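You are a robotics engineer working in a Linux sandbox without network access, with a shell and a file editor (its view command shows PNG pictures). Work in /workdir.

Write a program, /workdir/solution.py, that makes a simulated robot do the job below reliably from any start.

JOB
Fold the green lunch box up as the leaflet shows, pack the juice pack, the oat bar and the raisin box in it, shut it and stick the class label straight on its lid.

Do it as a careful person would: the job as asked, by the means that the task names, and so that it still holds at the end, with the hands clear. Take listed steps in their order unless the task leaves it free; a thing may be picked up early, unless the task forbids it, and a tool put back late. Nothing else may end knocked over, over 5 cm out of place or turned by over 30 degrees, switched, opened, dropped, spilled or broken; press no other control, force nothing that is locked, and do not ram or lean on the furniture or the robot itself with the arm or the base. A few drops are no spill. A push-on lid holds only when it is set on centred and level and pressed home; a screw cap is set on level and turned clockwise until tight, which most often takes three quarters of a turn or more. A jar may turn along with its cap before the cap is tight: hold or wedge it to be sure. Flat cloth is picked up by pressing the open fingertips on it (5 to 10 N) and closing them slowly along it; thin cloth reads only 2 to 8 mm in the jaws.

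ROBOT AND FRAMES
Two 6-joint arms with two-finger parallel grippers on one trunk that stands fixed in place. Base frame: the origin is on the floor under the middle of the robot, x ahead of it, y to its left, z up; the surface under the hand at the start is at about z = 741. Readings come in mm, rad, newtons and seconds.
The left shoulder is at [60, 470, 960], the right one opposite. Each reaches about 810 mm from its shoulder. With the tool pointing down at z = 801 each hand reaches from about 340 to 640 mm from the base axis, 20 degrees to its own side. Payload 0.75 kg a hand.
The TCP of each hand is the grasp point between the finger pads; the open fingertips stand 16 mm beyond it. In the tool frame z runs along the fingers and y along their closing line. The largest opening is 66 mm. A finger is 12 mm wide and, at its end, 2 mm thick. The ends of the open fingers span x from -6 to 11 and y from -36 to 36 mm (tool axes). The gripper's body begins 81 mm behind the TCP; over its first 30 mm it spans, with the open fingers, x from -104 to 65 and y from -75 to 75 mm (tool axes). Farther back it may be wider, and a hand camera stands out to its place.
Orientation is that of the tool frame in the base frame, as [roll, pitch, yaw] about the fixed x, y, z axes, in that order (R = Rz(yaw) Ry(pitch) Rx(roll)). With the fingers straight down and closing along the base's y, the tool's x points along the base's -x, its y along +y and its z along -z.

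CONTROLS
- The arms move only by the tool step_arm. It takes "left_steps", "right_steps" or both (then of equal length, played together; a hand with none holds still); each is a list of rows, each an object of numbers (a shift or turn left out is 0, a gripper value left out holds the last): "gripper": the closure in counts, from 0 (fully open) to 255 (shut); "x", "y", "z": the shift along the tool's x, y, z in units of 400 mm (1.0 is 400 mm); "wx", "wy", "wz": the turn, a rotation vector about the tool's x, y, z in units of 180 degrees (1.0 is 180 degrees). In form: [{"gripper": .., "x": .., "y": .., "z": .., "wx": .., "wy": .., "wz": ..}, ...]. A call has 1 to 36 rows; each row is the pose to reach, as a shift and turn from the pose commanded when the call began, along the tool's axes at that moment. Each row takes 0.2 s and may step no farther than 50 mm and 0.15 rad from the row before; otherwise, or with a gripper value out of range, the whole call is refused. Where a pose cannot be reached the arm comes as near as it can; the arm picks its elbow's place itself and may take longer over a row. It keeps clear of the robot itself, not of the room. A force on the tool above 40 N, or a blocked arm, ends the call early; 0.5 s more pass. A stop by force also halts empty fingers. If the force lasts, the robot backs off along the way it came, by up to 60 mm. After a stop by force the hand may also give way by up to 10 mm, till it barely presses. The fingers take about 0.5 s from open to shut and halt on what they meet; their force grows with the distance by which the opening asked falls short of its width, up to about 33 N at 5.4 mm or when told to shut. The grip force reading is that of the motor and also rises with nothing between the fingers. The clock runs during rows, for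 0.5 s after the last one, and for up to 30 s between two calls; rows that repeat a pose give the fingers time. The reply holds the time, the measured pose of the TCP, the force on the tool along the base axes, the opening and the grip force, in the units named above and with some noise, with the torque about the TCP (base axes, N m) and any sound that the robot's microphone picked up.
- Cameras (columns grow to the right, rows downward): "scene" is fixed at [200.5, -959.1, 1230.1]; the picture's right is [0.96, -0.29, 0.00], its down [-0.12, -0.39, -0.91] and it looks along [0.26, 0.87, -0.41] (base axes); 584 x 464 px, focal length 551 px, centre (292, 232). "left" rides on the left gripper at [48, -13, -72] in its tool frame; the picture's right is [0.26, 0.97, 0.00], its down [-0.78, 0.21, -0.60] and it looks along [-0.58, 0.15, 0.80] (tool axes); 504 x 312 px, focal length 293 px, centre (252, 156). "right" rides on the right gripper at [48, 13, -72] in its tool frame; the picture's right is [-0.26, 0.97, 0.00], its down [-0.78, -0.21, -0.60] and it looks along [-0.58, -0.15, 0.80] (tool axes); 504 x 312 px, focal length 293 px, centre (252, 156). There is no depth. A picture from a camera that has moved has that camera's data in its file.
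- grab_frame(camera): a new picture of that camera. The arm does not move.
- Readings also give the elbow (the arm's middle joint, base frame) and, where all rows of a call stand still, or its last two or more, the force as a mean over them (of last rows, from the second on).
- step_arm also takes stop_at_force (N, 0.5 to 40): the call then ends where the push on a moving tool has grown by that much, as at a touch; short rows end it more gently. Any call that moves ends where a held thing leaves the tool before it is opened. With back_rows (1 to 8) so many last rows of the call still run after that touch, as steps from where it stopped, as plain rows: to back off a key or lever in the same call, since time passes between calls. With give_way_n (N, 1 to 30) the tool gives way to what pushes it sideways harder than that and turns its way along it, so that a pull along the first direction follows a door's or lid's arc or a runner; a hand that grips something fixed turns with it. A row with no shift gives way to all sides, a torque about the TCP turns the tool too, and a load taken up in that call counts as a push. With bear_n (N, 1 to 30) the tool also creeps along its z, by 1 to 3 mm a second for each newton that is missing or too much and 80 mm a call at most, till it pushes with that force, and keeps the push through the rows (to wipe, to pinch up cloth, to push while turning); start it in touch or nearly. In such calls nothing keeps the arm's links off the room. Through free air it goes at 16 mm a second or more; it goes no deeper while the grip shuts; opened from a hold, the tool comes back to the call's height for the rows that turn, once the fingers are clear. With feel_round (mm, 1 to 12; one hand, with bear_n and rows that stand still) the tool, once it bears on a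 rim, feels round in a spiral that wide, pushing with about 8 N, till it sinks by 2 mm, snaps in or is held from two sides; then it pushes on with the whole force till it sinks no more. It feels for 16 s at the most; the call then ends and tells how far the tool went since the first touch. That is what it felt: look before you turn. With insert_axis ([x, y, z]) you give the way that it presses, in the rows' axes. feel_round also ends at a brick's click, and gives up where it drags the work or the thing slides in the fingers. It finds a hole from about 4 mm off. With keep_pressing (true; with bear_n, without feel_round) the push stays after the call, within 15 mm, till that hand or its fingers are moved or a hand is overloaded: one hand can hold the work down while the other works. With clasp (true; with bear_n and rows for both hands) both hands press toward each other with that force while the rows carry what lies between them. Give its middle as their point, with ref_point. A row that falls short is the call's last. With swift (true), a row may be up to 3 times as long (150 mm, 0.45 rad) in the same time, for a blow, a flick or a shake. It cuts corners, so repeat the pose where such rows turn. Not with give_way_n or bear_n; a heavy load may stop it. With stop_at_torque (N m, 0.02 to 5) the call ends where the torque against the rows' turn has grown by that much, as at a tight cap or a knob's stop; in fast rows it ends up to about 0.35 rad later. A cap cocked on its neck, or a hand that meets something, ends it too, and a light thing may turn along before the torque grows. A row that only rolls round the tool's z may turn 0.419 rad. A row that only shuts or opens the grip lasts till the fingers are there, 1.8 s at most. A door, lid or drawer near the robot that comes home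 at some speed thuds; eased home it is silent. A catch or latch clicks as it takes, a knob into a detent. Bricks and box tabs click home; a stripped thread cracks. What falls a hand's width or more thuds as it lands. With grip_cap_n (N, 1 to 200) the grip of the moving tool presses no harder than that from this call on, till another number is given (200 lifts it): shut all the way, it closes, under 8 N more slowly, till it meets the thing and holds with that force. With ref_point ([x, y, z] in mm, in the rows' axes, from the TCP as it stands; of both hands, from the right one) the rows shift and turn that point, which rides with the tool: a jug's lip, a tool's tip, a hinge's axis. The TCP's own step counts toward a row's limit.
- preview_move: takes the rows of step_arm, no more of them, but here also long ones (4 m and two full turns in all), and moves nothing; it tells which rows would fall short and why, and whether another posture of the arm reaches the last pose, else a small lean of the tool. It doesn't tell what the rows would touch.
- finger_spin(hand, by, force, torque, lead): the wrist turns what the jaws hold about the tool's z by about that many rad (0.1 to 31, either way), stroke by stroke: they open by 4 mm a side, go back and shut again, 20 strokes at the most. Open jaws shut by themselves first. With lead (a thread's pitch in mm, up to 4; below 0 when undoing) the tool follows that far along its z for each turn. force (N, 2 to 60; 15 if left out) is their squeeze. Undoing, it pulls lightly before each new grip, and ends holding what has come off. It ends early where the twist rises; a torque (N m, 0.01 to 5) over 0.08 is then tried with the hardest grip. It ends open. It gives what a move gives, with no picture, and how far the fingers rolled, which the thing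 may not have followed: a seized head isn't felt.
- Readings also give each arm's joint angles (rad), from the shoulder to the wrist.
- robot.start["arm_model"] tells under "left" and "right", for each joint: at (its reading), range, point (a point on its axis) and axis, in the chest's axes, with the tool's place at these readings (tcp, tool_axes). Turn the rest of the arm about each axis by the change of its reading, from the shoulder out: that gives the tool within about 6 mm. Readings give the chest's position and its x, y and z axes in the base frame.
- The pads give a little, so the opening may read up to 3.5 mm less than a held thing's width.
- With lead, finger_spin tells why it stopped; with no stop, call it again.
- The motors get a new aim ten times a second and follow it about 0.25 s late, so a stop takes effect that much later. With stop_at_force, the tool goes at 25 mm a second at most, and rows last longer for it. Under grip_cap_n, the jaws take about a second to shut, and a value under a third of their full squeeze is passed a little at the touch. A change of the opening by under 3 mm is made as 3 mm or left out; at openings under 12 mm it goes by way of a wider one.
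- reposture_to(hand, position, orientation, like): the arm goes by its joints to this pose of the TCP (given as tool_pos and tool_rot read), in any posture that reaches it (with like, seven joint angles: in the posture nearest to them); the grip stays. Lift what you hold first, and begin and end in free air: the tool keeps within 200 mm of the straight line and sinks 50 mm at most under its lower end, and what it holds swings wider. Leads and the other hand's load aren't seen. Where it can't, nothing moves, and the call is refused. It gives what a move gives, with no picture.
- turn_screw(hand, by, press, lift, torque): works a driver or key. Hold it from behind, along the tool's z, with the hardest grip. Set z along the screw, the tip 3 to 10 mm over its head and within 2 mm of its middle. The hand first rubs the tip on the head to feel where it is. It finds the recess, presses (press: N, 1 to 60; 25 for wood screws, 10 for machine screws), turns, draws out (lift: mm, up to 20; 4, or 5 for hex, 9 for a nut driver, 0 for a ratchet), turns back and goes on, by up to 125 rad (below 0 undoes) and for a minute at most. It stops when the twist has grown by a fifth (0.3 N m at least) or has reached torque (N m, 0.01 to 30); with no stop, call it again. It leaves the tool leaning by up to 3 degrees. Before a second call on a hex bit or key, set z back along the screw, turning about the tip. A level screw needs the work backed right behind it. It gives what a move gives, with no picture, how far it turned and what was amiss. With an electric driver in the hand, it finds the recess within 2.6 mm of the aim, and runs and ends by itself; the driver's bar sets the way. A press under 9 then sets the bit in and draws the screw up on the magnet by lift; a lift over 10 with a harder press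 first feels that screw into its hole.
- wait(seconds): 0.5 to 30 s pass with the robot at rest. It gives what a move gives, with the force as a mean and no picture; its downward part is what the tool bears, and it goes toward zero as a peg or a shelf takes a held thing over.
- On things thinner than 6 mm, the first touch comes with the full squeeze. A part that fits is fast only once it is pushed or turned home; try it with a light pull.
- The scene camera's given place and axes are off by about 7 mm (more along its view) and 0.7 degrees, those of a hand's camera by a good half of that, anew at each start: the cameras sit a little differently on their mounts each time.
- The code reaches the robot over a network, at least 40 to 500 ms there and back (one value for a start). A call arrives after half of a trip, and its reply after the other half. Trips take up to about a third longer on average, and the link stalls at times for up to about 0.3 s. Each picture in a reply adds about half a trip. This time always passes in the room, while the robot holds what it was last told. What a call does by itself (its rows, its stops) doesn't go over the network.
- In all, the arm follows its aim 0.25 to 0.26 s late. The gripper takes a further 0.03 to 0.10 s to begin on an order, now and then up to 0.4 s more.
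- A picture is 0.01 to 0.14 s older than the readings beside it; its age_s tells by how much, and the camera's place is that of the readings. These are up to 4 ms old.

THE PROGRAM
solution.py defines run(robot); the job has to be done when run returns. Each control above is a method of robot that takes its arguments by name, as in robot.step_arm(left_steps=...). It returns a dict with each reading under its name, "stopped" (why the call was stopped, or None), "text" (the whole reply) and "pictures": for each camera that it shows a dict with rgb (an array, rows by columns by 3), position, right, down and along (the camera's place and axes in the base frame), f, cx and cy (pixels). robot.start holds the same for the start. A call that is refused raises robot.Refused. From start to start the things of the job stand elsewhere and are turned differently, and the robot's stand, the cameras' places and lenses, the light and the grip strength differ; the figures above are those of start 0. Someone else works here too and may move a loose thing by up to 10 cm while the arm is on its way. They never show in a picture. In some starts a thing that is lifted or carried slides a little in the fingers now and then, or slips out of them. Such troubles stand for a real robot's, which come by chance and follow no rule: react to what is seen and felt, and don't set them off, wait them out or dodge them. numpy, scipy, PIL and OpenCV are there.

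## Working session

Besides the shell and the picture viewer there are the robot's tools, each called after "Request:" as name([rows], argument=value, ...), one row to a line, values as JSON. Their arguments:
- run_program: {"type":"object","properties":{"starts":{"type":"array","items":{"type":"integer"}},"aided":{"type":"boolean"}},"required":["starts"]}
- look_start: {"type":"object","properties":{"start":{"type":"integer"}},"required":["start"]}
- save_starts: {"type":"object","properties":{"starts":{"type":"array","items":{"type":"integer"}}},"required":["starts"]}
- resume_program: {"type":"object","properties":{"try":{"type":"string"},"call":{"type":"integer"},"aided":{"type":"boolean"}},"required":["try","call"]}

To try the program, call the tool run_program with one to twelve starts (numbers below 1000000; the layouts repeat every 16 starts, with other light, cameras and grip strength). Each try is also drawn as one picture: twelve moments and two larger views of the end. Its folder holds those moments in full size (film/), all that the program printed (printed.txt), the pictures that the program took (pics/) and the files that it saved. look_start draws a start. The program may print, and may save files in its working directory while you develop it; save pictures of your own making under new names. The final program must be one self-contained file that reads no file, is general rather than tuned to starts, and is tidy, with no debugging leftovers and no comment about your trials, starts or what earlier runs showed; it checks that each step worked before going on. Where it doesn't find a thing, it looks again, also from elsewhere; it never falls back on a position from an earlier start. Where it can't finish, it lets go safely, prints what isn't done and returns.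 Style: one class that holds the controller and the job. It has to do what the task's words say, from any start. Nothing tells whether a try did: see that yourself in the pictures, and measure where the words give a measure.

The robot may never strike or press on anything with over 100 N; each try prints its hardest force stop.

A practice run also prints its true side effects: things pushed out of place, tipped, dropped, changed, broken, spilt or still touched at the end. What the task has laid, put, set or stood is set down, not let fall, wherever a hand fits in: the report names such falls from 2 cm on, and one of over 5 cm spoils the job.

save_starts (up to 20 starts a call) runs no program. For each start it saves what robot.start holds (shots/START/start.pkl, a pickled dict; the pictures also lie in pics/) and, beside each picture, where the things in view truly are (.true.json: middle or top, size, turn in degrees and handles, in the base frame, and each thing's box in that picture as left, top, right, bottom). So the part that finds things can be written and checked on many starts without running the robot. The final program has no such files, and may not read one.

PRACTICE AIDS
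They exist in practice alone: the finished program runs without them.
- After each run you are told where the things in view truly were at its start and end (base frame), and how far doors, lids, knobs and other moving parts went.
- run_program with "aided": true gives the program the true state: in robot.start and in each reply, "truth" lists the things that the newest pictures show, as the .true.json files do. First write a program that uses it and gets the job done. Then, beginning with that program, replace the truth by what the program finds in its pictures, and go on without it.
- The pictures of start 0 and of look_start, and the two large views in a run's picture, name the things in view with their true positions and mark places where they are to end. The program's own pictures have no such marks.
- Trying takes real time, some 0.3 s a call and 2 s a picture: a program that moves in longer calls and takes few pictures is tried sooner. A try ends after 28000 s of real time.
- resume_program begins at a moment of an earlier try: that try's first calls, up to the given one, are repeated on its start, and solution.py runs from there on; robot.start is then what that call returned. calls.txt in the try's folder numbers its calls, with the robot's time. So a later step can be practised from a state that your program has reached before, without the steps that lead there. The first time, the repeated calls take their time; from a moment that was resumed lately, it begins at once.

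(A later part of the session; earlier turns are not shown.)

```bash
cd /workdir/dev; cp -r src src_v5; sed -n 1,252p src/00_head.py
```

```text
"""Folds the lunch box, packs it, shuts it and labels it.

Lengths are in mm, joint angles in rad, all other angles in degrees; poses are 4x4 matrices.
The box frame lies under the middle of the floor: x along the long side, y toward the lid, z up.
"""
import contextlib
import itertools
from collections import Counter, namedtuple
from functools import partial
from types import SimpleNamespace

import cv2
import numpy as np
from numpy.linalg import inv, norm
from scipy.ndimage import distance_transform_edt
from scipy.sparse import csgraph, csr_matrix
from scipy.spatial import ConvexHull, cKDTree
from scipy.spatial.transform import Rotation

X, Y, Z = np.eye(3)
ORIGIN = np.zeros(3)


def vec(*values):
    return np.array(values, float)


def unit(v):
    return v / np.maximum(norm(v, axis=-1, keepdims=True), 1e-12)


def sin(degrees):
    return np.sin(np.radians(degrees))


def cos(degrees):
    return np.cos(np.radians(degrees))


def polar(radius, degrees):
    return radius * vec(cos(degrees), sin(degrees))


def wrap(angle, period=360):
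    return (angle + period / 2) % period - period / 2


def bearing(v):
    return np.degrees(np.arctan2(v[1], v[0]))


def shift(v):
    pose = np.eye(4)
    pose[:3, 3] = v
    return pose


def turn(axis, degrees=1.0, about=ORIGIN):
    pose = np.eye(4)
    pose[:3, :3] = cv2.Rodrigues(np.radians(degrees) * axis)[0]
    pose[:3, 3] = about - pose[:3, :3] @ about
    return pose


def frame(origin, z, y):
    """The pose with this origin and z axis whose y axis is as near to y as can be."""
    z = unit(z)
    y = unit(y - z * (y @ z))
    pose = shift(origin)
    pose[:3, :3] = np.c_[np.cross(y, z), y, z]
    return pose


def apply(pose, points):
    return points @ pose[:3, :3].T + pose[:3, 3]


def standing(places, height):
    """The level poses at places (x, y, yaw)."""
    poses = np.tile(np.eye(4), (len(places), 1, 1))
    poses[:, :2, 0], poses[:, :2, 1] = polar(1, places[:, 2]).T, polar(1, places[:, 2] + 90).T
    poses[:, :2, 3], poses[:, 2, 3] = places[:, :2], height
    return poses


def turn_between(a, b):
    """Rotation vector (degrees, in the axes of a) that takes pose a to pose b."""
    return np.degrees(cv2.Rodrigues(a[:3, :3].T @ b[:3, :3])[0].ravel())


def blend(a, b, share):
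    pose = a @ turn(turn_between(a, b), share)
    pose[:3, 3] += share * (b[:3, 3] - a[:3, 3])
    return pose


def corners(xs, ys, zs):
    return np.array(list(itertools.product(xs, ys, zs)), float)


def spread(low, high, spacing):
    return np.linspace(low, high, int(np.ceil(abs(high - low) / spacing)) + 1)


def through(*keys, spacing=6.0):
    """Rows of numbers that run through the key rows in even steps."""
    keys = np.array(keys, float)
    return np.vstack([keys[:1]] + [np.linspace(a, b, int(np.abs(b - a).max() / spacing) + 2)[1:] for a, b in zip(keys, keys[1:])])


def thinned(points, spacing):
    return points[np.unique(np.round(points / spacing) @ (1e8, 1e4, 1), return_index=True)[1]]


def solid(points, spacing=12.0):
    """A convex body: its corners, its bounding planes and a cloud of points on its surface."""
    hull = ConvexHull(points)
    cloud = []
    for a, b, c in points[hull.simplices]:
        n = int(np.ceil(max(norm(b - a), norm(c - a), norm(c - b)) / spacing))
        i, j = np.triu_indices(n + 1)
        cloud.append(a + np.outer(i, b - a) / n + np.outer(n - j, c - a) / n)
    return SimpleNamespace(corners=points, planes=np.unique(hull.equations.round(3), axis=0),
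                           cloud=thinned(np.vstack([points] + cloud), 0.7 * spacing))


def block(size):
    return solid(corners(*np.outer(size, (-0.5, 0.5))))


def choices(**options):
    """All combinations of the options, those of the earliest values first."""
    picks = sorted(itertools.product(*(range(len(v)) for v in options.values())), key=sum)
    return [{name: values[i] for (name, values), i in zip(options.items(), pick)} for pick in picks]


# The arms.
HANDS = ('left', 'right')
SHOULDER = {'left': vec(60.1, 470, 960.1), 'right': vec(60.1, -470, 960.1)}
JOINT_SIGN = {'left': vec(-1, 1, 1, -1, 1, -1), 'right': np.ones(6)}
UPPER_ARM, ELBOW_OFFSET, FOREARM, HAND = 305.8, 0.1962, 300.0, 199.8
JOINT_LOW = vec(-2.2, -1.7, 0.42, -2.98, -1.77, -2.98)
JOINT_HIGH = vec(2.2, 1.2, 3.0, 2.98, 2.15, 2.98)
SOFTNESS = vec(0, 2.89, 2.03, 15, 10, 40) / 1e6
JOINT_AXES = (2, 1, 1, 2, 1, 2)
PARKED = vec(0, -0.9, 2.45, 0, 1.0, 0)
OPEN = 66.0
TIP = vec(2.5, 0, 16)
GENTLE_GRIP, FULL_GRIP = 5.5, 200
MOUNT = {hand: turn(Z, skew) @ frame(vec(50, 0, -73), vec(-0.597, 0, 0.802), -X) for hand, skew in zip(HANDS, (-15, 15))}

# The blank, lying flat: panel -> (parent, direction away from the crease, crease's distance, outline for x >= 0).
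CARD = 3.0
LID_TOP = 60.0
SETTING_TIME = 8
MIDDLE_PANELS = {
    'floor': (None, Y, 0, [(97, -54), (97, 54)]),
    'front': ('floor', -Y, 54, [(0, -101), (5.5, -102.5), (9.5, -106.5), (11, -112.7), (96.5, -112.7), (96.5, -54)]),
    'back': ('floor', Y, 54, [(96.5, 54), (96.5, 113.3)]),
    'lid': ('back', Y, 112, [(88.5, 112), (88.5, 218.5)]),
    'flap': ('lid', Y, 216.5, [(82.8, 216.5), (82.6, 254.1), (77, 264.9), (65.8, 271.3)]),
}
SIDE_PANELS = {
    'front ear': ('front', X, 95, [(95, -110.6), (120.7, -109.1), (145.7, -95), (145.8, -61.5), (141, -56.7), (95, -58.1)]),
    'back ear': ('back', X, 95, [(95, 58.1), (141, 56.7), (145.8, 61.5), (145.7, 95), (120.7, 109.1), (95, 110.6)]),
    'outer': ('floor', X, 98.2, [(98.2, -56), (158, -55.3), (158, 55.3), (98.2, 56)]),
    'top': ('outer', X, 156.2, [(156.2, -51.5), (163, -51.3), (163, 51.3), (156.2, 51.5)]),
    'inner': ('top', X, 163, [(163, -51.3), (221, -48.2), (221, 48.2), (163, 51.3)]),
    'wing': ('lid', X, 87, [(87, 115.1), (102.1, 120.5), (112.3, 128), (122.8, 139), (136.9, 160.6), (136.9, 194.8), (87, 212.7)]),
}
SIDES = {'left': -1, 'right': 1}
LOCKED = {'front': 89, 'back': 89, 'front ear': 90, 'back ear': 90, 'outer': 90, 'top': 81, 'inner': 98}
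INNER, OUTER = 1, -1

# The sizes of the food.
FOOD = {'juice pack': vec(45, 78, 30), 'raisin box': vec(42, 60, 18), 'oat bar': vec(32, 84, 17)}

# The label lies on the feeder, its header toward +y; the leaflet leans back toward +x.
LABEL = corners((-30, 30), (-40, 40), (0,))
FEEDER = corners((-60, 60), (-17, 102), (-75, 0))
LEAFLET = np.array([(0, 190, 0), (0, -190, 0), (155, -190, 268), (155, 190, 268)], float)

# What things look like from above: patches (half width, lowest y, highest y, colour), painted in turn. The first is the ground.
GREY, CREAM, WHITE = (128, 128, 128), (240, 232, 200), (240, 240, 240)
PRINTS = {
    'juice pack': [(34, -50, 50, GREY), (22.5, -39, 39, (240, 130, 40)), (16, 24, 38, (60, 55, 45)), (16, 3, 18, (245, 185, 140)),
                   (18.5, -29, -3, CREAM), (6, -25, -10, (245, 175, 70))],
    'raisin box': [(32, -41, 41, GREY), (21, -30, 30, (120, 45, 150)), (21, 23, 30, (200, 185, 205)), (17.5, -5, 16.5, CREAM),
                   (17, -17, -11, (175, 140, 190))],
    'oat bar': [(27, -53, 50, GREY), (16, -42, 42, (30, 95, 180)), (16, 25, 42, WHITE), (7, 0, 22, (165, 190, 220)), (11.5, -30, -5, CREAM)],
    'feeder': [(48, -8, 58, (80, 80, 85)), (30, -40, 40, WHITE), (30, 20.5, 40, (90, 185, 100))],
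    'label': [(40, -48, 48, (70, 140, 80)), (30, -40, 40, WHITE), (30, 20.5, 40, (90, 185, 100))],
}
HEIGHTS = {**{name: size[2] for name, size in FOOD.items()}, 'feeder': -FEEDER[0, 2], 'label': LID_TOP}

# The estimate: the box's place on the table, its creases, then a block of errors for each camera.
BOX_X, BOX_Y, TABLE, YAW, TIPPED = range(5)
PLACE = [BOX_X, BOX_Y, YAW]
CREASES = slice(5, 21)
BLOCK = {'left': 21, 'right': 34, 'scene': 47}
STATES = 60

# A stroke of one hand. plan(**variant) gives its legs, each a list of (pose, opening) waypoints, and act(legs, **variant)
# runs them. The hand may meet the moving panels and the things it is touching; the points in support must lie on the table,
# and those in swept must be free for the card to pass (both in the box frame). Its subject is looked at once more before it begins.
# It can be made only where the stroke that it comes after can be made too.
Stroke = namedtuple('Stroke', 'name plan act variants moving touching support swept hands subject after',
                    defaults=((), (), ORIGIN[None], ORIGIN[None], HANDS, 'box', None))

# What the fingers hold, its pose in the tool frame, and a maker of the stroke that puts it down again.
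Load = namedtuple('Load', 'name body pose put_back')


class Setback(Exception):
    """A step did not go as it should."""


class Slipped(Setback):
    """What the fingers held has left them."""


class LunchBoxJob:
    """The controller of both arms, what is known of the scene, and the steps of the job."""

    def __init__(self, robot):
        self.robot = robot
        self.reply = robot.start
        self.random = np.random.default_rng(0)
        self.aim = {hand: self.read_joints(hand) for hand in HANDS}
        self.command = {hand: self.read_pose(hand) for hand in HANDS}
        self.friction = {hand: np.zeros(6) for hand in HANDS}
        self.opening = {hand: OPEN for hand in HANDS}
        self.hand = 'left'
        self.workers = list(HANDS)
        self.load = None
        self.push = 0.0
        self.adrift = set()
        self.clicks = 0
        self.done = set()
        self.tries, self.ways_tried, self.setbacks = Counter(), Counter(), 0
        self.build_robot()
        self.build_blank()
        self.things = {}
        self.middle, self.on_table, self.table = None, [], None
        self.packed = {}
        self.casts = {camera: [] for camera in BLOCK}
        self.state = np.zeros(STATES)
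        self.state[TABLE] = 741
        arm = [2.0] * 6 + [0.4] * 3 + [3.0] * 3 + [0.7]
        scene = [1e-3] * 6 + [0.7] * 3 + [6.0, 6.0, 12.0, 0.7]
        self.covariance = np.diag(np.r_[30, 30, 8, 8, 0.01, [0.3] * 16, arm, arm, scene] ** 2)
```

```bash
cd /workdir/dev; cat > /tmp/e.py <<'E'
from ed import *
rep('''def thinned(points, spacing):''','''def in_batches(function, items, size=400):
    return np.concatenate([function(items[i:i + size]) for i in range(0, max(len(items), 1), size)])


def thinned(points, spacing):''')
rep('''        return lambda moves, points: distance[cells(moves, points)].min(1)''','''        return lambda moves, points: in_batches(lambda some: distance[cells(some, points)].min(1), moves)''')
rep('''                    room[room > 0] = self.joint_room(self.inverse(hand, moves[room > 0, None] @ some, bend))''','''                    room[room > 0] = in_batches(lambda moved: self.joint_room(self.inverse(hand, moved @ some, bend)), moves[room > 0, None])''')
rep('''        layers, links = [None], [np.zeros((0, 3))]''','''        layers, links = [None], [np.zeros((0, 3), np.int32)]''')
rep('''                links += [np.c_[a + base, b + base, effort][follows], np.c_[taken, taken + base, 400 - 200 * start[taken]],
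                          np.c_[held + base, held, np.ones(len(held))]]
                layers.append(way)
        *ends, efforts = np.vstack(links).T
        return csr_matrix((efforts, np.int32(ends)), [len(layers) * len(cells)] * 2), layers''','''                if len(taken):
                    links += map(np.int32, [np.c_[a[follows] + base, b[follows] + base, effort[follows]],
                                            np.c_[taken, taken + base, 400 - 200 * start[taken]], np.c_[held + base, held, np.ones(len(held))]])
                    layers.append(way)
        *ends, efforts = np.vstack(links).T
        return csr_matrix((efforts, ends), [len(layers) * len(cells)] * 2), layers''')
E
python3 /tmp/e.py 2>&1 | tail -3; cp /tmp/e.py ./_e.py; python3 _e.py; python3 /tmp/mem.py | cut -c1-150
```

```text
  File "/tmp/e.py", line 1, in <module>
    from ed import *
ModuleNotFoundError: No module named 'ed'
set()
True
Mon Jan  4 16:56:51 2027    /tmp/p.out

         4379097 function calls (4379041 primitive calls) in 41.803 seconds

   Ordered by: internal time
   List reduced from 290 to 10 due to restriction <10>

   ncalls  tottime  percall  cumtime  percall filename:lineno(function)
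    27300    9.963    0.000   11.276    0.000 /tmp/core_all.py:274(inverse)
     5237    8.685    0.002   15.439    0.003 /tmp/core_all.py:1005(<lambda>)
   115546    4.398    0.000    4.398    0.000 {method 'reduce' of 'numpy.ufunc' objects}
    20952    2.536    0.000    3.568    0.000 /tmp/core_all.py:1001(<genexpr>)
     5238    2.434    0.000    6.324    0.001 /tmp/core_all.py:999(cells)
        1    2.399    2.399   30.874   30.874 /tmp/core_all.py:1067(slide_graph)
    27300    1.134    0.000    2.414    0.000 /tmp/core_all.py:288(joint_room)
    26650    1.072    0.000   12.838    0.000 /tmp/core_all.py:1024(<lambda>)
      325    0.841    0.003   34.253    0.105 /tmp/core_all.py:1007(scope)


rss 853.816
```

```bash
cd /workdir/dev; cat > /tmp/mem.py <<'E'
exec(open('/workdir/dev/core.py').read())
import resource
R=Replay('115_start10')
j=R.at(list(R.log['ck'])[8]); print(j.done)
j.perform=lambda *a,**k:None
st=j.tray_strokes()
sg=j.slide_graph
def f(*a):
    print('rss0',resource.getrusage(0).ru_maxrss/1e3)
    g,l=sg(*a); print(len(a[0]),g.shape,g.nnz,len(l),'rss',resource.getrusage(0).ru_maxrss/1e3); return g,l
j.slide_graph=f
print(j.make_way(st,280,15))
print('rss',resource.getrusage(0).ru_maxrss/1e3)
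E
python3 /tmp/mem.py | cut -c1-150; python3 ed.py sliding dragging moving_along
```

```text
set()
rss0 194.744
18126 (1721970, 1721970) 15310981 95 rss 853.14
True
rss 853.14
    def sliding(self, places):
        """Slides the box along places by its front wall."""
        now = self.angle('front')

        def plan(angles, x, lean, flip):
            poses = [self.pose_of('front', {'front': a}) for a in spread(*angles, 6)]
            poses += list(standing(places, self.state[TABLE]) @ inv(self.footing()) @ poses[-1])
            return self.grip_legs('front', (x, -112.7), lean - 90, flip, poses, depth=20 if self.packed else 24)

        def act(legs, **_):
            if self.lead(legs, dwell=0.5 if now > 80 else SETTING_TIME):
                self.state = self.placed(places[-1])
            self.expect({'front': max(now, 45)}, 25)

        angles = [(now, max(now, 87))] if now > 50 else [(max(now, 39), 90), (62, 90), (55, 60)] if now > 16 else ()
        variants = choices(angles=angles, x=(28, -28), lean=(0, 25, -25), flip=(1, -1))
        variants += [dict(variant, lean=variant['x']) for variant in choices(angles=angles, x=(45, -45), flip=(1, -1))]
        return self.moving_along(Stroke('slide the box', plan, act, variants if self.angle('lid') < 20 else []))

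    def dragging(self, places):
        """Drags the box along places under the fingertips; it cannot be turned that way."""
        spot = vec(0, 0, LID_TOP) if 'lid' in self.done else vec(0, 30 * (self.angle('back') < 40), CARD)

        def plan(pitch, heading):
            poses = standing(places, self.state[TABLE]) @ shift(spot) @ turn(Z, heading) @ frame(-pitch * X, vec(sin(pitch), 0, -cos(pitch)), Y)
            return dict(enter=[self.at_tip(shift(height * Z) @ poses[0], OPEN) for height in (80, 8, 1)],
                        lead=[self.at_tip(pose, OPEN) for pose in poses],
                        leave=[self.at_tip(shift(height * Z) @ poses[-1], OPEN) for height in (5, 90)])

        def act(legs, **_):
            self.move(legs['enter'], stride=15)
            self.move(legs['lead'][:1], push=10, dwell=1)
            self.move(legs['lead'], stride=15, push=10)
            self.move(legs['leave'])
            self.state = self.placed(places[-1])
            self.review(slide=20)

        variants = choices(pitch=(0,), heading=(90, -90)) + choices(pitch=(28,), heading=range(0, 360, 45))
        return self.moving_along(Stroke('drag the box', plan, act, variants if 'lid' in self.done or not self.packed else []))

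    def moving_along(self, stroke):
        """A stroke that takes the whole box along need keep clear of it only as the hand goes in."""
        panels = self.cloud(self.box_bodies())
        variants = [variant for variant in stroke.variants
                    if all(self.gap(self.hand_bodies('left', pose), panels) > 1 for pose, _ in stroke.plan(**variant)['enter'])]
        return stroke._replace(variants=variants, moving=self.panels)
```

```bash
cd /workdir/dev; cat > _e.py <<'E'
from ed import *
put('40','''
    def slide_graph(self, cells, moves, cramp, distance):
        """The efforts of sliding the box between cells: one layer of nodes for the box let go, and one for each grip on it."""
        pairs = cKDTree(cells, boxsize=(99, 99, 36)).query_pairs(1.5, output_type='ndarray')
        a, b = np.vstack([pairs, pairs[:, ::-1]]).T
        effort = norm(wrap(cells[a] - cells[b], 36), axis=1) * (10 + cramp[a] + cramp[b])
        count = len(cells)

        def links(starts, ends, efforts):
            return sparse.csr_matrix((np.float32(efforts), (starts, ends)), (count, 999 * count))

        layers, parts = [None], [links([], [], [])]
        for way in (self.sliding, self.dragging):
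            stroke = way(self.state[PLACE][None])
            for (start, _), (room, posture) in zip(self.scope(stroke, moves, distance), self.scope(stroke, moves, distance, 'leave')):
                taken, held, base = np.flatnonzero(start > 0.03), np.flatnonzero(room > 0.03), len(layers) * count
                follows = (np.minimum(room[a], room[b]) > 0.03) & ((cells[a, 2] == cells[b, 2]) | (way == self.sliding))
                follows[follows] = np.abs(posture[a[follows]] - posture[b[follows]]).max(1) < 0.5
                if len(taken):
                    parts[0] += links(taken, taken + base, 400 - 200 * start[taken])
                    parts.append(links(a[follows], b[follows] + base, effort[follows]) + links(held, held, np.ones(len(held))))
                    layers.append(way)
        graph = sparse.vstack(parts)
        graph.resize(len(layers) * count, len(layers) * count)
        return graph, layers
''')
rep('from scipy.ndimage import','from scipy import sparse\nfrom scipy.ndimage import')
rep('from scipy.sparse import csgraph, csr_matrix','from scipy.sparse.csgraph import dijkstra')
rep('csgraph.dijkstra','dijkstra')
E
python3 _e.py; time python3 /tmp/mem.py | cut -c1-150; cat src/70_pack.py
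```

```text
set()
rss0 194.936
18126 (1721970, 1721970) 11438737 95 rss 357.484
True
rss 491.924
    # ---- Packing ----

    @staticmethod
    def hold_on(name, pitch):
        """Where the fingertips hold a piece of food, in its own frame: they close across it, and the hand leans toward its -y end."""
        top = FOOD[name][2] / 2
        return frame(vec(0, 6 * sin(pitch), max(top - 17, 5.5 - top)), vec(0, sin(pitch), -cos(pitch)), X)

    def holds(self, name):
        return np.abs(self.width() - FOOD[name][::2]).min() < 6

    def taking(self, name, hand, pitch, skews=(0, 12, -12)):
        """A piece of food that is taken askew lines up with the jaws."""
        width, hold, taken_from = FOOD[name][0], self.hold_on(name, pitch), self.things[name].pose[:3, 3]

        def plan(skew, end):
            held = self.things[name].pose @ turn(Z, end + skew) @ hold
            return dict(enter=[self.at_tip(held @ shift(way), min(width + 26 + abs(skew), OPEN)) for way in ((25, 0, -90), -35 * Z, ORIGIN)],
                        grip=[self.at_tip(held, 0)], leave=[self.at_tip(shift(height * Z) @ held, 0) for height in (9, 45)])

        def act(legs, **_):
            self.move(legs['enter'], stride=15)
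            self.move(legs['grip'], stride=OPEN, dwell=12, grip_cap_n=GENTLE_GRIP)
            self.move(legs['leave'][:1], stride=3, dwell=3)
            if not self.holds(name):
                raise Setback(f'the fingers missed the {name}')
            self.load = Load(name, self.things.pop(name).body, shift(TIP) @ inv(hold), lambda: self.setting_aside(name, hand, pitch, taken_from))
            self.move(legs['leave'][1:], stride=12)

        skews = [skew for skew in skews if width + 12 * abs(sin(skew)) < 60 * cos(skew)]
        return Stroke(f'take the {name}', plan, act, choices(skew=skews, end=(0, 180)), touching=[name], hands=[hand], subject=name)

    def laying(self, name, hand, pitch):
        """The juice and the raisins go to the ends, with the hand tilted away from the wall, and the bar between them.

        Each is led up to the back wall, so that the flap finds room in front of it.
        """
        size = FOOD[name]

        def plan(x):
            tilt = 11 * np.sign(x) * (abs(x) > 30)
            place = vec(x, 48 - size[1] / 2, CARD + (size[2] + size[0] * abs(sin(tilt))) / 2)

            def at(way, opening):
                return self.at_tip(self.footing() @ shift(place + way) @ turn(-Y, tilt) @ self.hold_on(name, pitch), opening)

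            down = [(-x / 4, -16, 85), (-x / 8, 2, 64), (-x / 10, 2, 45)]
            return dict(enter=[at(way, 0) for way in down + [(0, 9, 6), ORIGIN]],
                        leave=[at(way, size[0] + 8) for way in [ORIGIN] + down[::-1]])

        def act(legs, x):
            self.put_down(name, legs, self.footing() @ shift(vec(x, 46 - size[1] / 2, size[2] / 2)))
            if not self.sees(name):
                self.seek(name)
            self.review()
            self.count_in(name)

        places = [x for x in (51, -51) if all(x * other < 0 for other in self.packed.values())]
        return Stroke(f'pack the {name}', plan, act, choices(x=places or [-self.packed['juice pack'] / 20]), touching=[name], hands=[hand])

    def pack(self, name):
        self.seek(name)
        ways = itertools.product(HANDS, (19, 15, 24))
        if not self.count_in(name) and not self.carry([(self.taking(name, *way), partial(self.laying, name, *way)) for way in ways]):
            self.set_aside(name)

    def carry(self, pairs, may_shift=True):
        """Of pairs of a stroke that takes a thing and a maker of one that puts it down, makes one. False if the thing is out of reach."""
        strokes = [putting()._replace(after=take) for take, putting in pairs if self.choose(take._replace(moving=self.panels))]
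        if strokes:
            self.perform(*strokes, may_shift=may_shift)
        return bool(strokes)

    def put_down(self, name, legs, pose):
        if not self.holds(name):
            raise Slipped(f'the {name} has left the fingers')
        self.move(legs['enter'], stride=12, dwell=1)
        self.move(legs['leave'][:1], stride=OPEN, dwell=3, grip_cap_n=FULL_GRIP)
        self.load, self.things[name] = None, SimpleNamespace(body=block(FOOD[name]), pose=pose)
        self.move(legs['leave'], stride=15)

    def setting_aside(self, name, hand, pitch, origin):
        """Sets a piece of food down within easy reach, as far from the middle of the work as the table allows."""
        size = FOOD[name]
        body = block(size)
        places = np.array([(*(SHOULDER[hand][:2] + polar(r, a)), a + (-45 if pitch > 0 else 135)) for r in range(260, 590, 20) for a in range(-90, 91, 3)])
        merit = norm(places[:, :2] - self.middle[:2], axis=1) - 0.5 * norm(places[:, :2] - SHOULDER[self.nearest_hand(origin)][:2], axis=1)
        poses = standing(places[np.argsort(-merit)], self.state[TABLE] + size[2] / 2)
        others = self.cloud(self.room_bodies([name]) + self.box_bodies())
        free = (pose for pose in poses[self.overlap(poses, body.corners / 2) > 0] if self.gap([(body, pose)], others, 40) > 36)

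        def plan(pose):
            held = pose @ self.hold_on(name, pitch)
            return dict(enter=[self.at_tip(shift(height * Z) @ held, 0) for height in (45, 0)],
                        leave=[self.at_tip(shift(height * Z) @ held, size[0] + 20) for height in (0, 80)])

        def act(legs, pose):
            self.put_down(name, legs, pose)

        return Stroke(f'set the {name} aside', plan, act, choices(pose=list(itertools.islice(free, 60))), touching=[name], hands=[hand], subject=None)

    def set_aside(self, name, may_shift=True):
        self.seek(name)
        origin = self.things[name].pose[:3, 3]
        ways = itertools.product(((0, 12, -12), (24, -24, 34, -34, 44, -44)), HANDS, (-19, -5, 19, -32, -45))
        if not self.carry([(self.taking(name, *way, skews), partial(self.setting_aside, name, *way, origin)) for skews, *way in ways], may_shift):
            raise Setback(f'the {name} is out of reach')

    def feel_table(self, place):
        """Touches down at a place. If the table reaches that far, it is known from then on."""
        def plan(pitch, heading):
            pose = shift(place) @ turn(Z, heading) @ frame(ORIGIN, vec(sin(pitch), 0, -cos(pitch)), Y)
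            return dict(enter=[self.at_tip(shift(height * Z) @ pose, 0) for height in (70, 20, 0)])

        def bears(waypoint, push):
            self.move([waypoint], dwell=2, push=push)
            return push + self.held_up(waypoint) / self.softness() > 8

        def act(legs, **_):
            self.move(legs['enter'][:2], stride=15)
            try:
                self.move(legs['enter'][2:], stride=5)
                found = any(bears(legs['enter'][-1], push) for push in (6, 12, 18))
            except Setback:
                found = True
            self.move(legs['enter'][:1])
            if found:
                self.widen_table([place + 25 * unit(self.middle - place)])
            return found

        stroke = Stroke('feel the table', plan, act, choices(pitch=(0, 20), heading=range(0, 360, 60)), subject=None)
        return self.choose(stroke) and self.perform(stroke, may_shift=False)

    def widen_table(self, points):
        self.on_table += list(points)
        self.table = ConvexHull(np.array(self.on_table)[:, :2]).equations - (0, 0, 25)

    def make_room(self):
        """Feels how far the table goes on beyond the food, and sets the food down there."""
        ways = {name: self.things[name].pose[:3, 3] - self.middle for name in FOOD if name in self.things}
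        if ways and not self.tries['feel the table']:
            for aside in (0, 14, -14, 28, -28):
                any(self.feel_table(self.middle + (*polar(reach, bearing(sum(ways.values())) + aside), 0)) for reach in (620, 540))
        for name in sorted(ways, key=lambda name: -norm(ways[name])):
            self.tries[f'clear the {name} away'] += name not in self.done
            if name not in self.done and self.tries[f'clear the {name} away'] < 5:
                self.set_aside(name, may_shift=False)
            self.done.add(name)
        self.done.add('room')

    def moving_along(self, stroke):
        """A stroke that takes the whole box along need keep clear of it only as the hand goes in."""
        panels = self.cloud(self.box_bodies())
        variants = [variant for variant in stroke.variants
                    if all(self.gap(self.hand_bodies('left', pose), panels) > 1 for pose, _ in stroke.plan(**variant)['enter'])]
        return stroke._replace(variants=variants, moving=self.panels)

    def count_in(self, name):
        """Counts a piece of food as packed if it was last seen inside the box."""
        x, y, _ = apply(inv(self.footing()), self.things[name].pose[:3, 3])
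        if abs(x) < 85 and abs(y) < 45:
            self.packed[name] = x
            del self.things[name]
        return name in self.packed

    def sees(self, subject):
        """Looks from where the hand is whether the box or another thing is still there."""
        if subject == 'box':
            self.loosen(1.0, 0.5)
            return self.observe([self.snap('scene'), self.snap(self.hand)], scales=(2.5, 1, 1))
        return subject is None or self.find(self.snap(self.hand), subject, self.under(self.things[subject].pose), 50)

    def room_for(self, stroke, moves, distance):
        """The joint room that a stroke has after each move of the box; none where the box bars the way to what must be fetched for it."""
        room = np.max([room for room, _ in self.scope(stroke, moves, distance)], 0) if stroke.subject == 'box' else np.ones(len(moves))
        fetching = stroke.after and stroke.after.subject != 'box' and self.choose(stroke.after._replace(moving=self.panels))
        if fetching:
            _, hand, q, variant = fetching
            qs = self.inverse(hand, self.course(stroke.after.plan(**variant))[0], np.sign(q[4]))
            way = self.room_map([body for q in qs for body in self.arm_bodies(hand, q)])
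            room *= way(moves, thinned(self.cloud(self.box_bodies()), 18)) > 15
        return room.clip(0, 0.25)

real	0m37.404s
user	0m36.897s
sys	0m0.325s
```

```bash
cd /workdir; for s in 10 11 13; do echo "## $s"; grep -v "^obs.* ok " runs/115_start$s/out.txt | grep -iE -B0 -A3 "juice" | cut -c1-170 | head -24; done
```

```text
## 10
find4 29 juice pack 70 0.92 [ 3.  15.2 -0.5] 0
DO 38 t113 drag box l 28 0 @208 639 -23 r225/-72
  ! 44 left hand out of reach, approached as far as the arm can: row 4 (row 4: the arm would meet the robot's body
Setback in folding the box: stopped in row 4 (left hand): the force on the tool passed its limit at 40 N (the readings are from after the stop); the c
--
DO 504 t1142 take juice pack l 0 0 @353 655 125 r346/93
DO 511 t1163 pack juice pack l 51 @353 654 125 r346/93
  ! 517 heard: crack
find10 519 juice pack 50 0.71 [ -6.2 -10.2  -3.7] 0
  items jui [53.  7. 19.] -1 t0;
DO 527 t1189 take raisin box l 0 0 @355 655 125 r348/93
DO 533 t1205 pack raisin box l -51 @354 655 125 r347/93
## 11
DO 95 t221 take juice pack r 0 180 @376 -27 -81 r544/-136
DO 101 t236 set juice pack aside r [ 588 -582] @376 -27 -81 r544/-136
DO 108 t254 take oat bar r 0 0 @376 -27 -81 r544/-136
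DO 114 t269 set oat bar aside r [ 457 -511] @376 -27 -81 r544/-136
DO 118 t279 lift right front ear r 45 0 1 @376 -27 -81 r544/-135
--
DO 580 t1197 take juice pack r 0 0 @427 -294 126 r407/100
obs62 589 sr FAIL 0/1 mv 0 0  | d[-1.2 -1.6  2.1] -0.0 t0 rt=84 ri=95
obs64 600 sr FAIL 0/0 mv 0 0  | d[-2.3 -1.5  2.1] -0.5 t0 rt=84 ri=95
DO 597 t1230 pack juice pack r 51 @426 -293 127 r407/101
  ! 602 heard: crack
  items jui [54.  5. 21.] -2 t0;
DO 615 t1257 take raisin box r 0 180 @422 -294 127 r403/101
## 13
DO 77 t193 take juice pack r 0 0 @417 -11 72 r581/20
DO 83 t211 set juice pack aside r [ 414 -606] @417 -11 72 r581/20
DO 90 t236 take oat bar r 0 0 @417 -11 72 r581/20
DO 97 t253 set oat bar aside r [ 549 -573] @417 -11 72 r581/20
DO 104 t272 take raisin box r 0 180 @417 -11 72 r581/20
--
DO 545 t1200 take juice pack r 12 0 @357 -404 109 r304/97
DO 551 t1216 pack juice pack r 51 @357 -404 109 r304/97
  ! 556 heard: crack
find16 558 juice pack 50 0.75 [-0.9  1.5 -5.9] -1
  items jui [53.  7. 21.] 1 t0;
DO 566 t1241 take raisin box r 0 0 @351 -405 110 r299/98
DO 572 t1261 pack raisin box r -51 @352 -405 111 r299/98
```

```bash
cd /workdir; sed -n 551,559p runs/115_start13/calls.txt | cut -c1-250; sed -n 512,519p runs/115_start10/calls.txt | cut -c1-250; grep -l crack runs/*/out.txt; cat dev/src/10_arm.py | sed -n 40,193p
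```

```text
551 1212.5 s step_arm
552 1215.9 s step_arm
553 1216.2 s grab_frame
554 1216.7 s grab_frame
555 1220.3 s step_arm
556 1222.6 s step_arm
557 1225.2 s step_arm
558 1225.5 s grab_frame
559 1226.2 s grab_frame
512 1162.2 s step_arm
513 1163.2 s step_arm
514 1163.6 s grab_frame
515 1164.1 s grab_frame
516 1167.9 s step_arm
517 1170.3 s step_arm
518 1173.0 s step_arm
519 1173.3 s grab_frame
runs/115_start10/out.txt
runs/115_start11/out.txt
runs/115_start13/out.txt
        """How far the soft joints stay behind their aim, by friction and by the arm's weight."""
        _, upper, fore, rolled, _, tool = LunchBoxJob.links('left', np.r_[0, q[1:]])
        hand = np.cross(tool[:3, :3] @ vec(-10, 0, 85), -0.00736 * Z)
        elbow = hand[1] + 0.01128 * (rolled[0, 3] - fore[0, 3])
        shoulder = elbow + 0.0207 * (fore[0, 3] - upper[0, 3])
        sag = vec(0, 2.89 * shoulder, 2.03 * elbow, 15 * hand @ fore[:3, 2], 10 * hand @ rolled[:3, 1], 40 * hand @ tool[:3, 2])
        return (direction * vec(2.5, 3.6 + 1.5 * abs(shoulder), 5.5, 2.5, 4, 2.5) - sag) / 1000

    def offsets(self, hand):
        """The true joint angles less their readings."""
        return np.radians(self.state[BLOCK[hand]:BLOCK[hand] + 6])

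    def read_pose(self, hand):
        pose = shift(self.reply[hand + '_tool_pos'])
        pose[:3, :3] = Rotation.from_euler('xyz', self.reply[hand + '_tool_rot']).as_matrix()
        return pose

    def read_joints(self, hand):
        return np.delete(np.array(self.reply[hand + '_joint angles'], float), 2) * JOINT_SIGN[hand]

    def posture(self, hand):
        return self.read_joints(hand) + self.offsets(hand)

    def tool(self):
        """Where the working hand truly is."""
        return self.forward(self.hand, self.posture(self.hand))

    def width(self):
        return self.reply[self.hand + '_gripper_width']

    def reposture(self, hand, q):
        pose = self.forward(hand, q)
        self.call('reposture_to', hand=hand, position=pose[:3, 3].tolist(), like=np.insert(q * JOINT_SIGN[hand], 2, 0).tolist(),
                  orientation=Rotation.from_matrix(pose[:3, :3]).as_euler('xyz').tolist())
        self.command[hand], self.aim[hand] = pose, self.read_joints(hand)
        self.adrift.discard(hand)

    def drive(self, hand, qs, openings, **options):
        """Runs a hand through postures (as read), one a row, aiming ahead by the joints' lag."""
        poses = []
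        for q in qs:
            self.friction[hand] = np.clip(self.friction[hand] + (q - self.aim[hand]) / 0.001, -1, 1)
            self.aim[hand] = q
            poses.append(self.forward(hand, q + self.lag(q, self.friction[hand])))
        poses, openings = self.rows([(self.command[hand], self.opening[hand])] + list(zip(poses, openings)),
                                    *(1 + 2 * options.get('swift', False)) * vec(49, 8.4))
        openings = self.in_steps(self.opening[hand], openings)
        for first in range(0, len(poses), 36):
            base, rows = self.command[hand], []
            for pose, opening in zip(poses[first:first + 36], openings[first:]):
                values = np.r_[apply(inv(base), pose[:3, 3]) / 400, turn_between(base, pose) / 180,
                               np.clip(255 * (1 - opening / OPEN), 0, 255)]
                rows.append(dict(zip(('x', 'y', 'z', 'wx', 'wy', 'wz', 'gripper'), values.tolist())))
            self.call('step_arm', **{hand + '_steps': rows}, **options)
            self.command[hand], self.opening[hand] = pose, opening
            if self.reply['stopped']:
                self.command[hand], self.aim[hand] = self.read_pose(hand), self.read_joints(hand)
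                self.push = 0.0
                self.adrift.add(hand)
                raise (Slipped if 'left the tool' in self.reply['stopped'] else Setback)(self.reply['stopped'])

    @staticmethod
    def rows(waypoints, stride=32.0, swing=6.0):
        """Cuts the way between (pose, opening) waypoints into rows; the first waypoint is left out."""
        poses, openings = [], []
        for (a, wide_a), (b, wide_b) in zip(waypoints, waypoints[1:]):
            n = int(np.ceil(max(norm(b[:3, 3] - a[:3, 3]) / stride, norm(turn_between(a, b)) / swing,
                                abs(wide_b - wide_a) / min(stride, 22), 0.01)))
            for share in np.arange(1, n + 1) / n:
                poses.append(blend(a, b, share))
                openings.append(wide_a + share * (wide_b - wide_a))
        return poses, openings

    def move(self, waypoints, stride=32.0, swing=6.0, dwell=0, push=0.0, **options):
        """Moves the working hand through (true pose, opening) waypoints; by the last it presses down with push (N)."""
        hand = self.hand
        q = self.aim[hand] + self.offsets(hand)
        q -= self.push * self.give(q)
        poses, openings = self.rows([(self.forward(hand, q), self.opening[hand])] + list(waypoints), stride, swing)
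        qs = self.inverse(hand, poses + poses[-1:] * dwell, np.sign(q[4]))
        if self.joint_room(np.vstack([q, qs])) < -0.1:
            raise Setback('the hand cannot follow the way')
        qs += [force * self.give(q) for q, force in zip(qs, np.linspace(push and self.push, push, len(qs) + 1)[1:])]
        self.push = push
        self.drive(hand, qs - self.offsets(hand), openings + openings[-1:] * dwell, **options)

    def insist(self, waypoints, **how):
        """A move in which card may slide out from between the fingers."""
        for waypoint in waypoints:
            for _ in range(6):
                with contextlib.suppress(Slipped):
                    self.move([waypoint], **how)
                    break

    def settle(self, waypoint, tolerance=1.0):
        """Takes out what is left of the servo error at a waypoint in free air."""
        for _ in range(4):
            if np.abs(apply(self.tool(), TIP) - apply(waypoint[0], TIP)).max() < tolerance:
                return
            self.aim[self.hand] = self.read_joints(self.hand)
            self.move([waypoint])

    def give(self, q):
        """How far the joints yield to one newton on the fingertips from below."""
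        links = self.links(self.hand, q)
        tip = apply(links[-1], TIP)
        return SOFTNESS * [np.cross(tip - link[:3, 3], -Z) @ link[:3, axis] for link, axis in zip(links, JOINT_AXES)]

    @staticmethod
    def in_steps(present, openings):
        """The gripper makes no change under 3 mm, so it is led to its last opening in larger ones."""
        result = [openings[-1]]
        for opening in openings[-2::-1]:
            change = opening - result[0]
            result.insert(0, result[0] if abs(change) < 1.7 else result[0] + np.sign(change) * max(abs(change), 3.3))
        for i, opening in enumerate(result):
            if abs(opening - present) >= 3 or opening in (0, OPEN):
                break
            result[i] = present
        return result

    def bear_down(self, waypoints, most, **how):
        """A move against springy card, with as much push (N) as it takes to keep the fingertips at their height."""
        for waypoint in waypoints:
            push = self.push
            self.insist([waypoint], push=push, **how)
            wanted = np.clip(push + self.held_up(waypoint) / self.softness(), 0, most)
            if abs(self.held_up(waypoint)) > 2.5 and wanted != push:
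                self.insist([waypoint], push=wanted)

    def press(self, waypoint, push):
        """Presses down at a waypoint by degrees, up to a push (N) or till the arm nears its force limit."""
        while self.push < push and norm(self.reply[self.hand + '_contact_force']) < 31:
            self.move([waypoint], push=min(self.push + 5, push))

    def wait(self, seconds):
        self.call('wait', seconds=seconds)

    def softness(self):
        """How far (mm) the fingertips yield to one newton from below."""
        q = self.posture(self.hand)
        return apply(self.tool() - self.forward(self.hand, q + self.give(q)), TIP)[2]

    def held_up(self, waypoint):
        """How far the fingertips stand above a waypoint."""
        return apply(self.tool() - waypoint[0], TIP)[2]

    def call(self, control, **arguments):
        try:
            self.reply = getattr(self.robot, control)(**arguments)
        except self.robot.Refused as refusal:
            raise Setback(str(refusal)) from None
        self.clicks += sum(line.count('click') for line in self.reply['text'].splitlines() if line.startswith('heard'))
```

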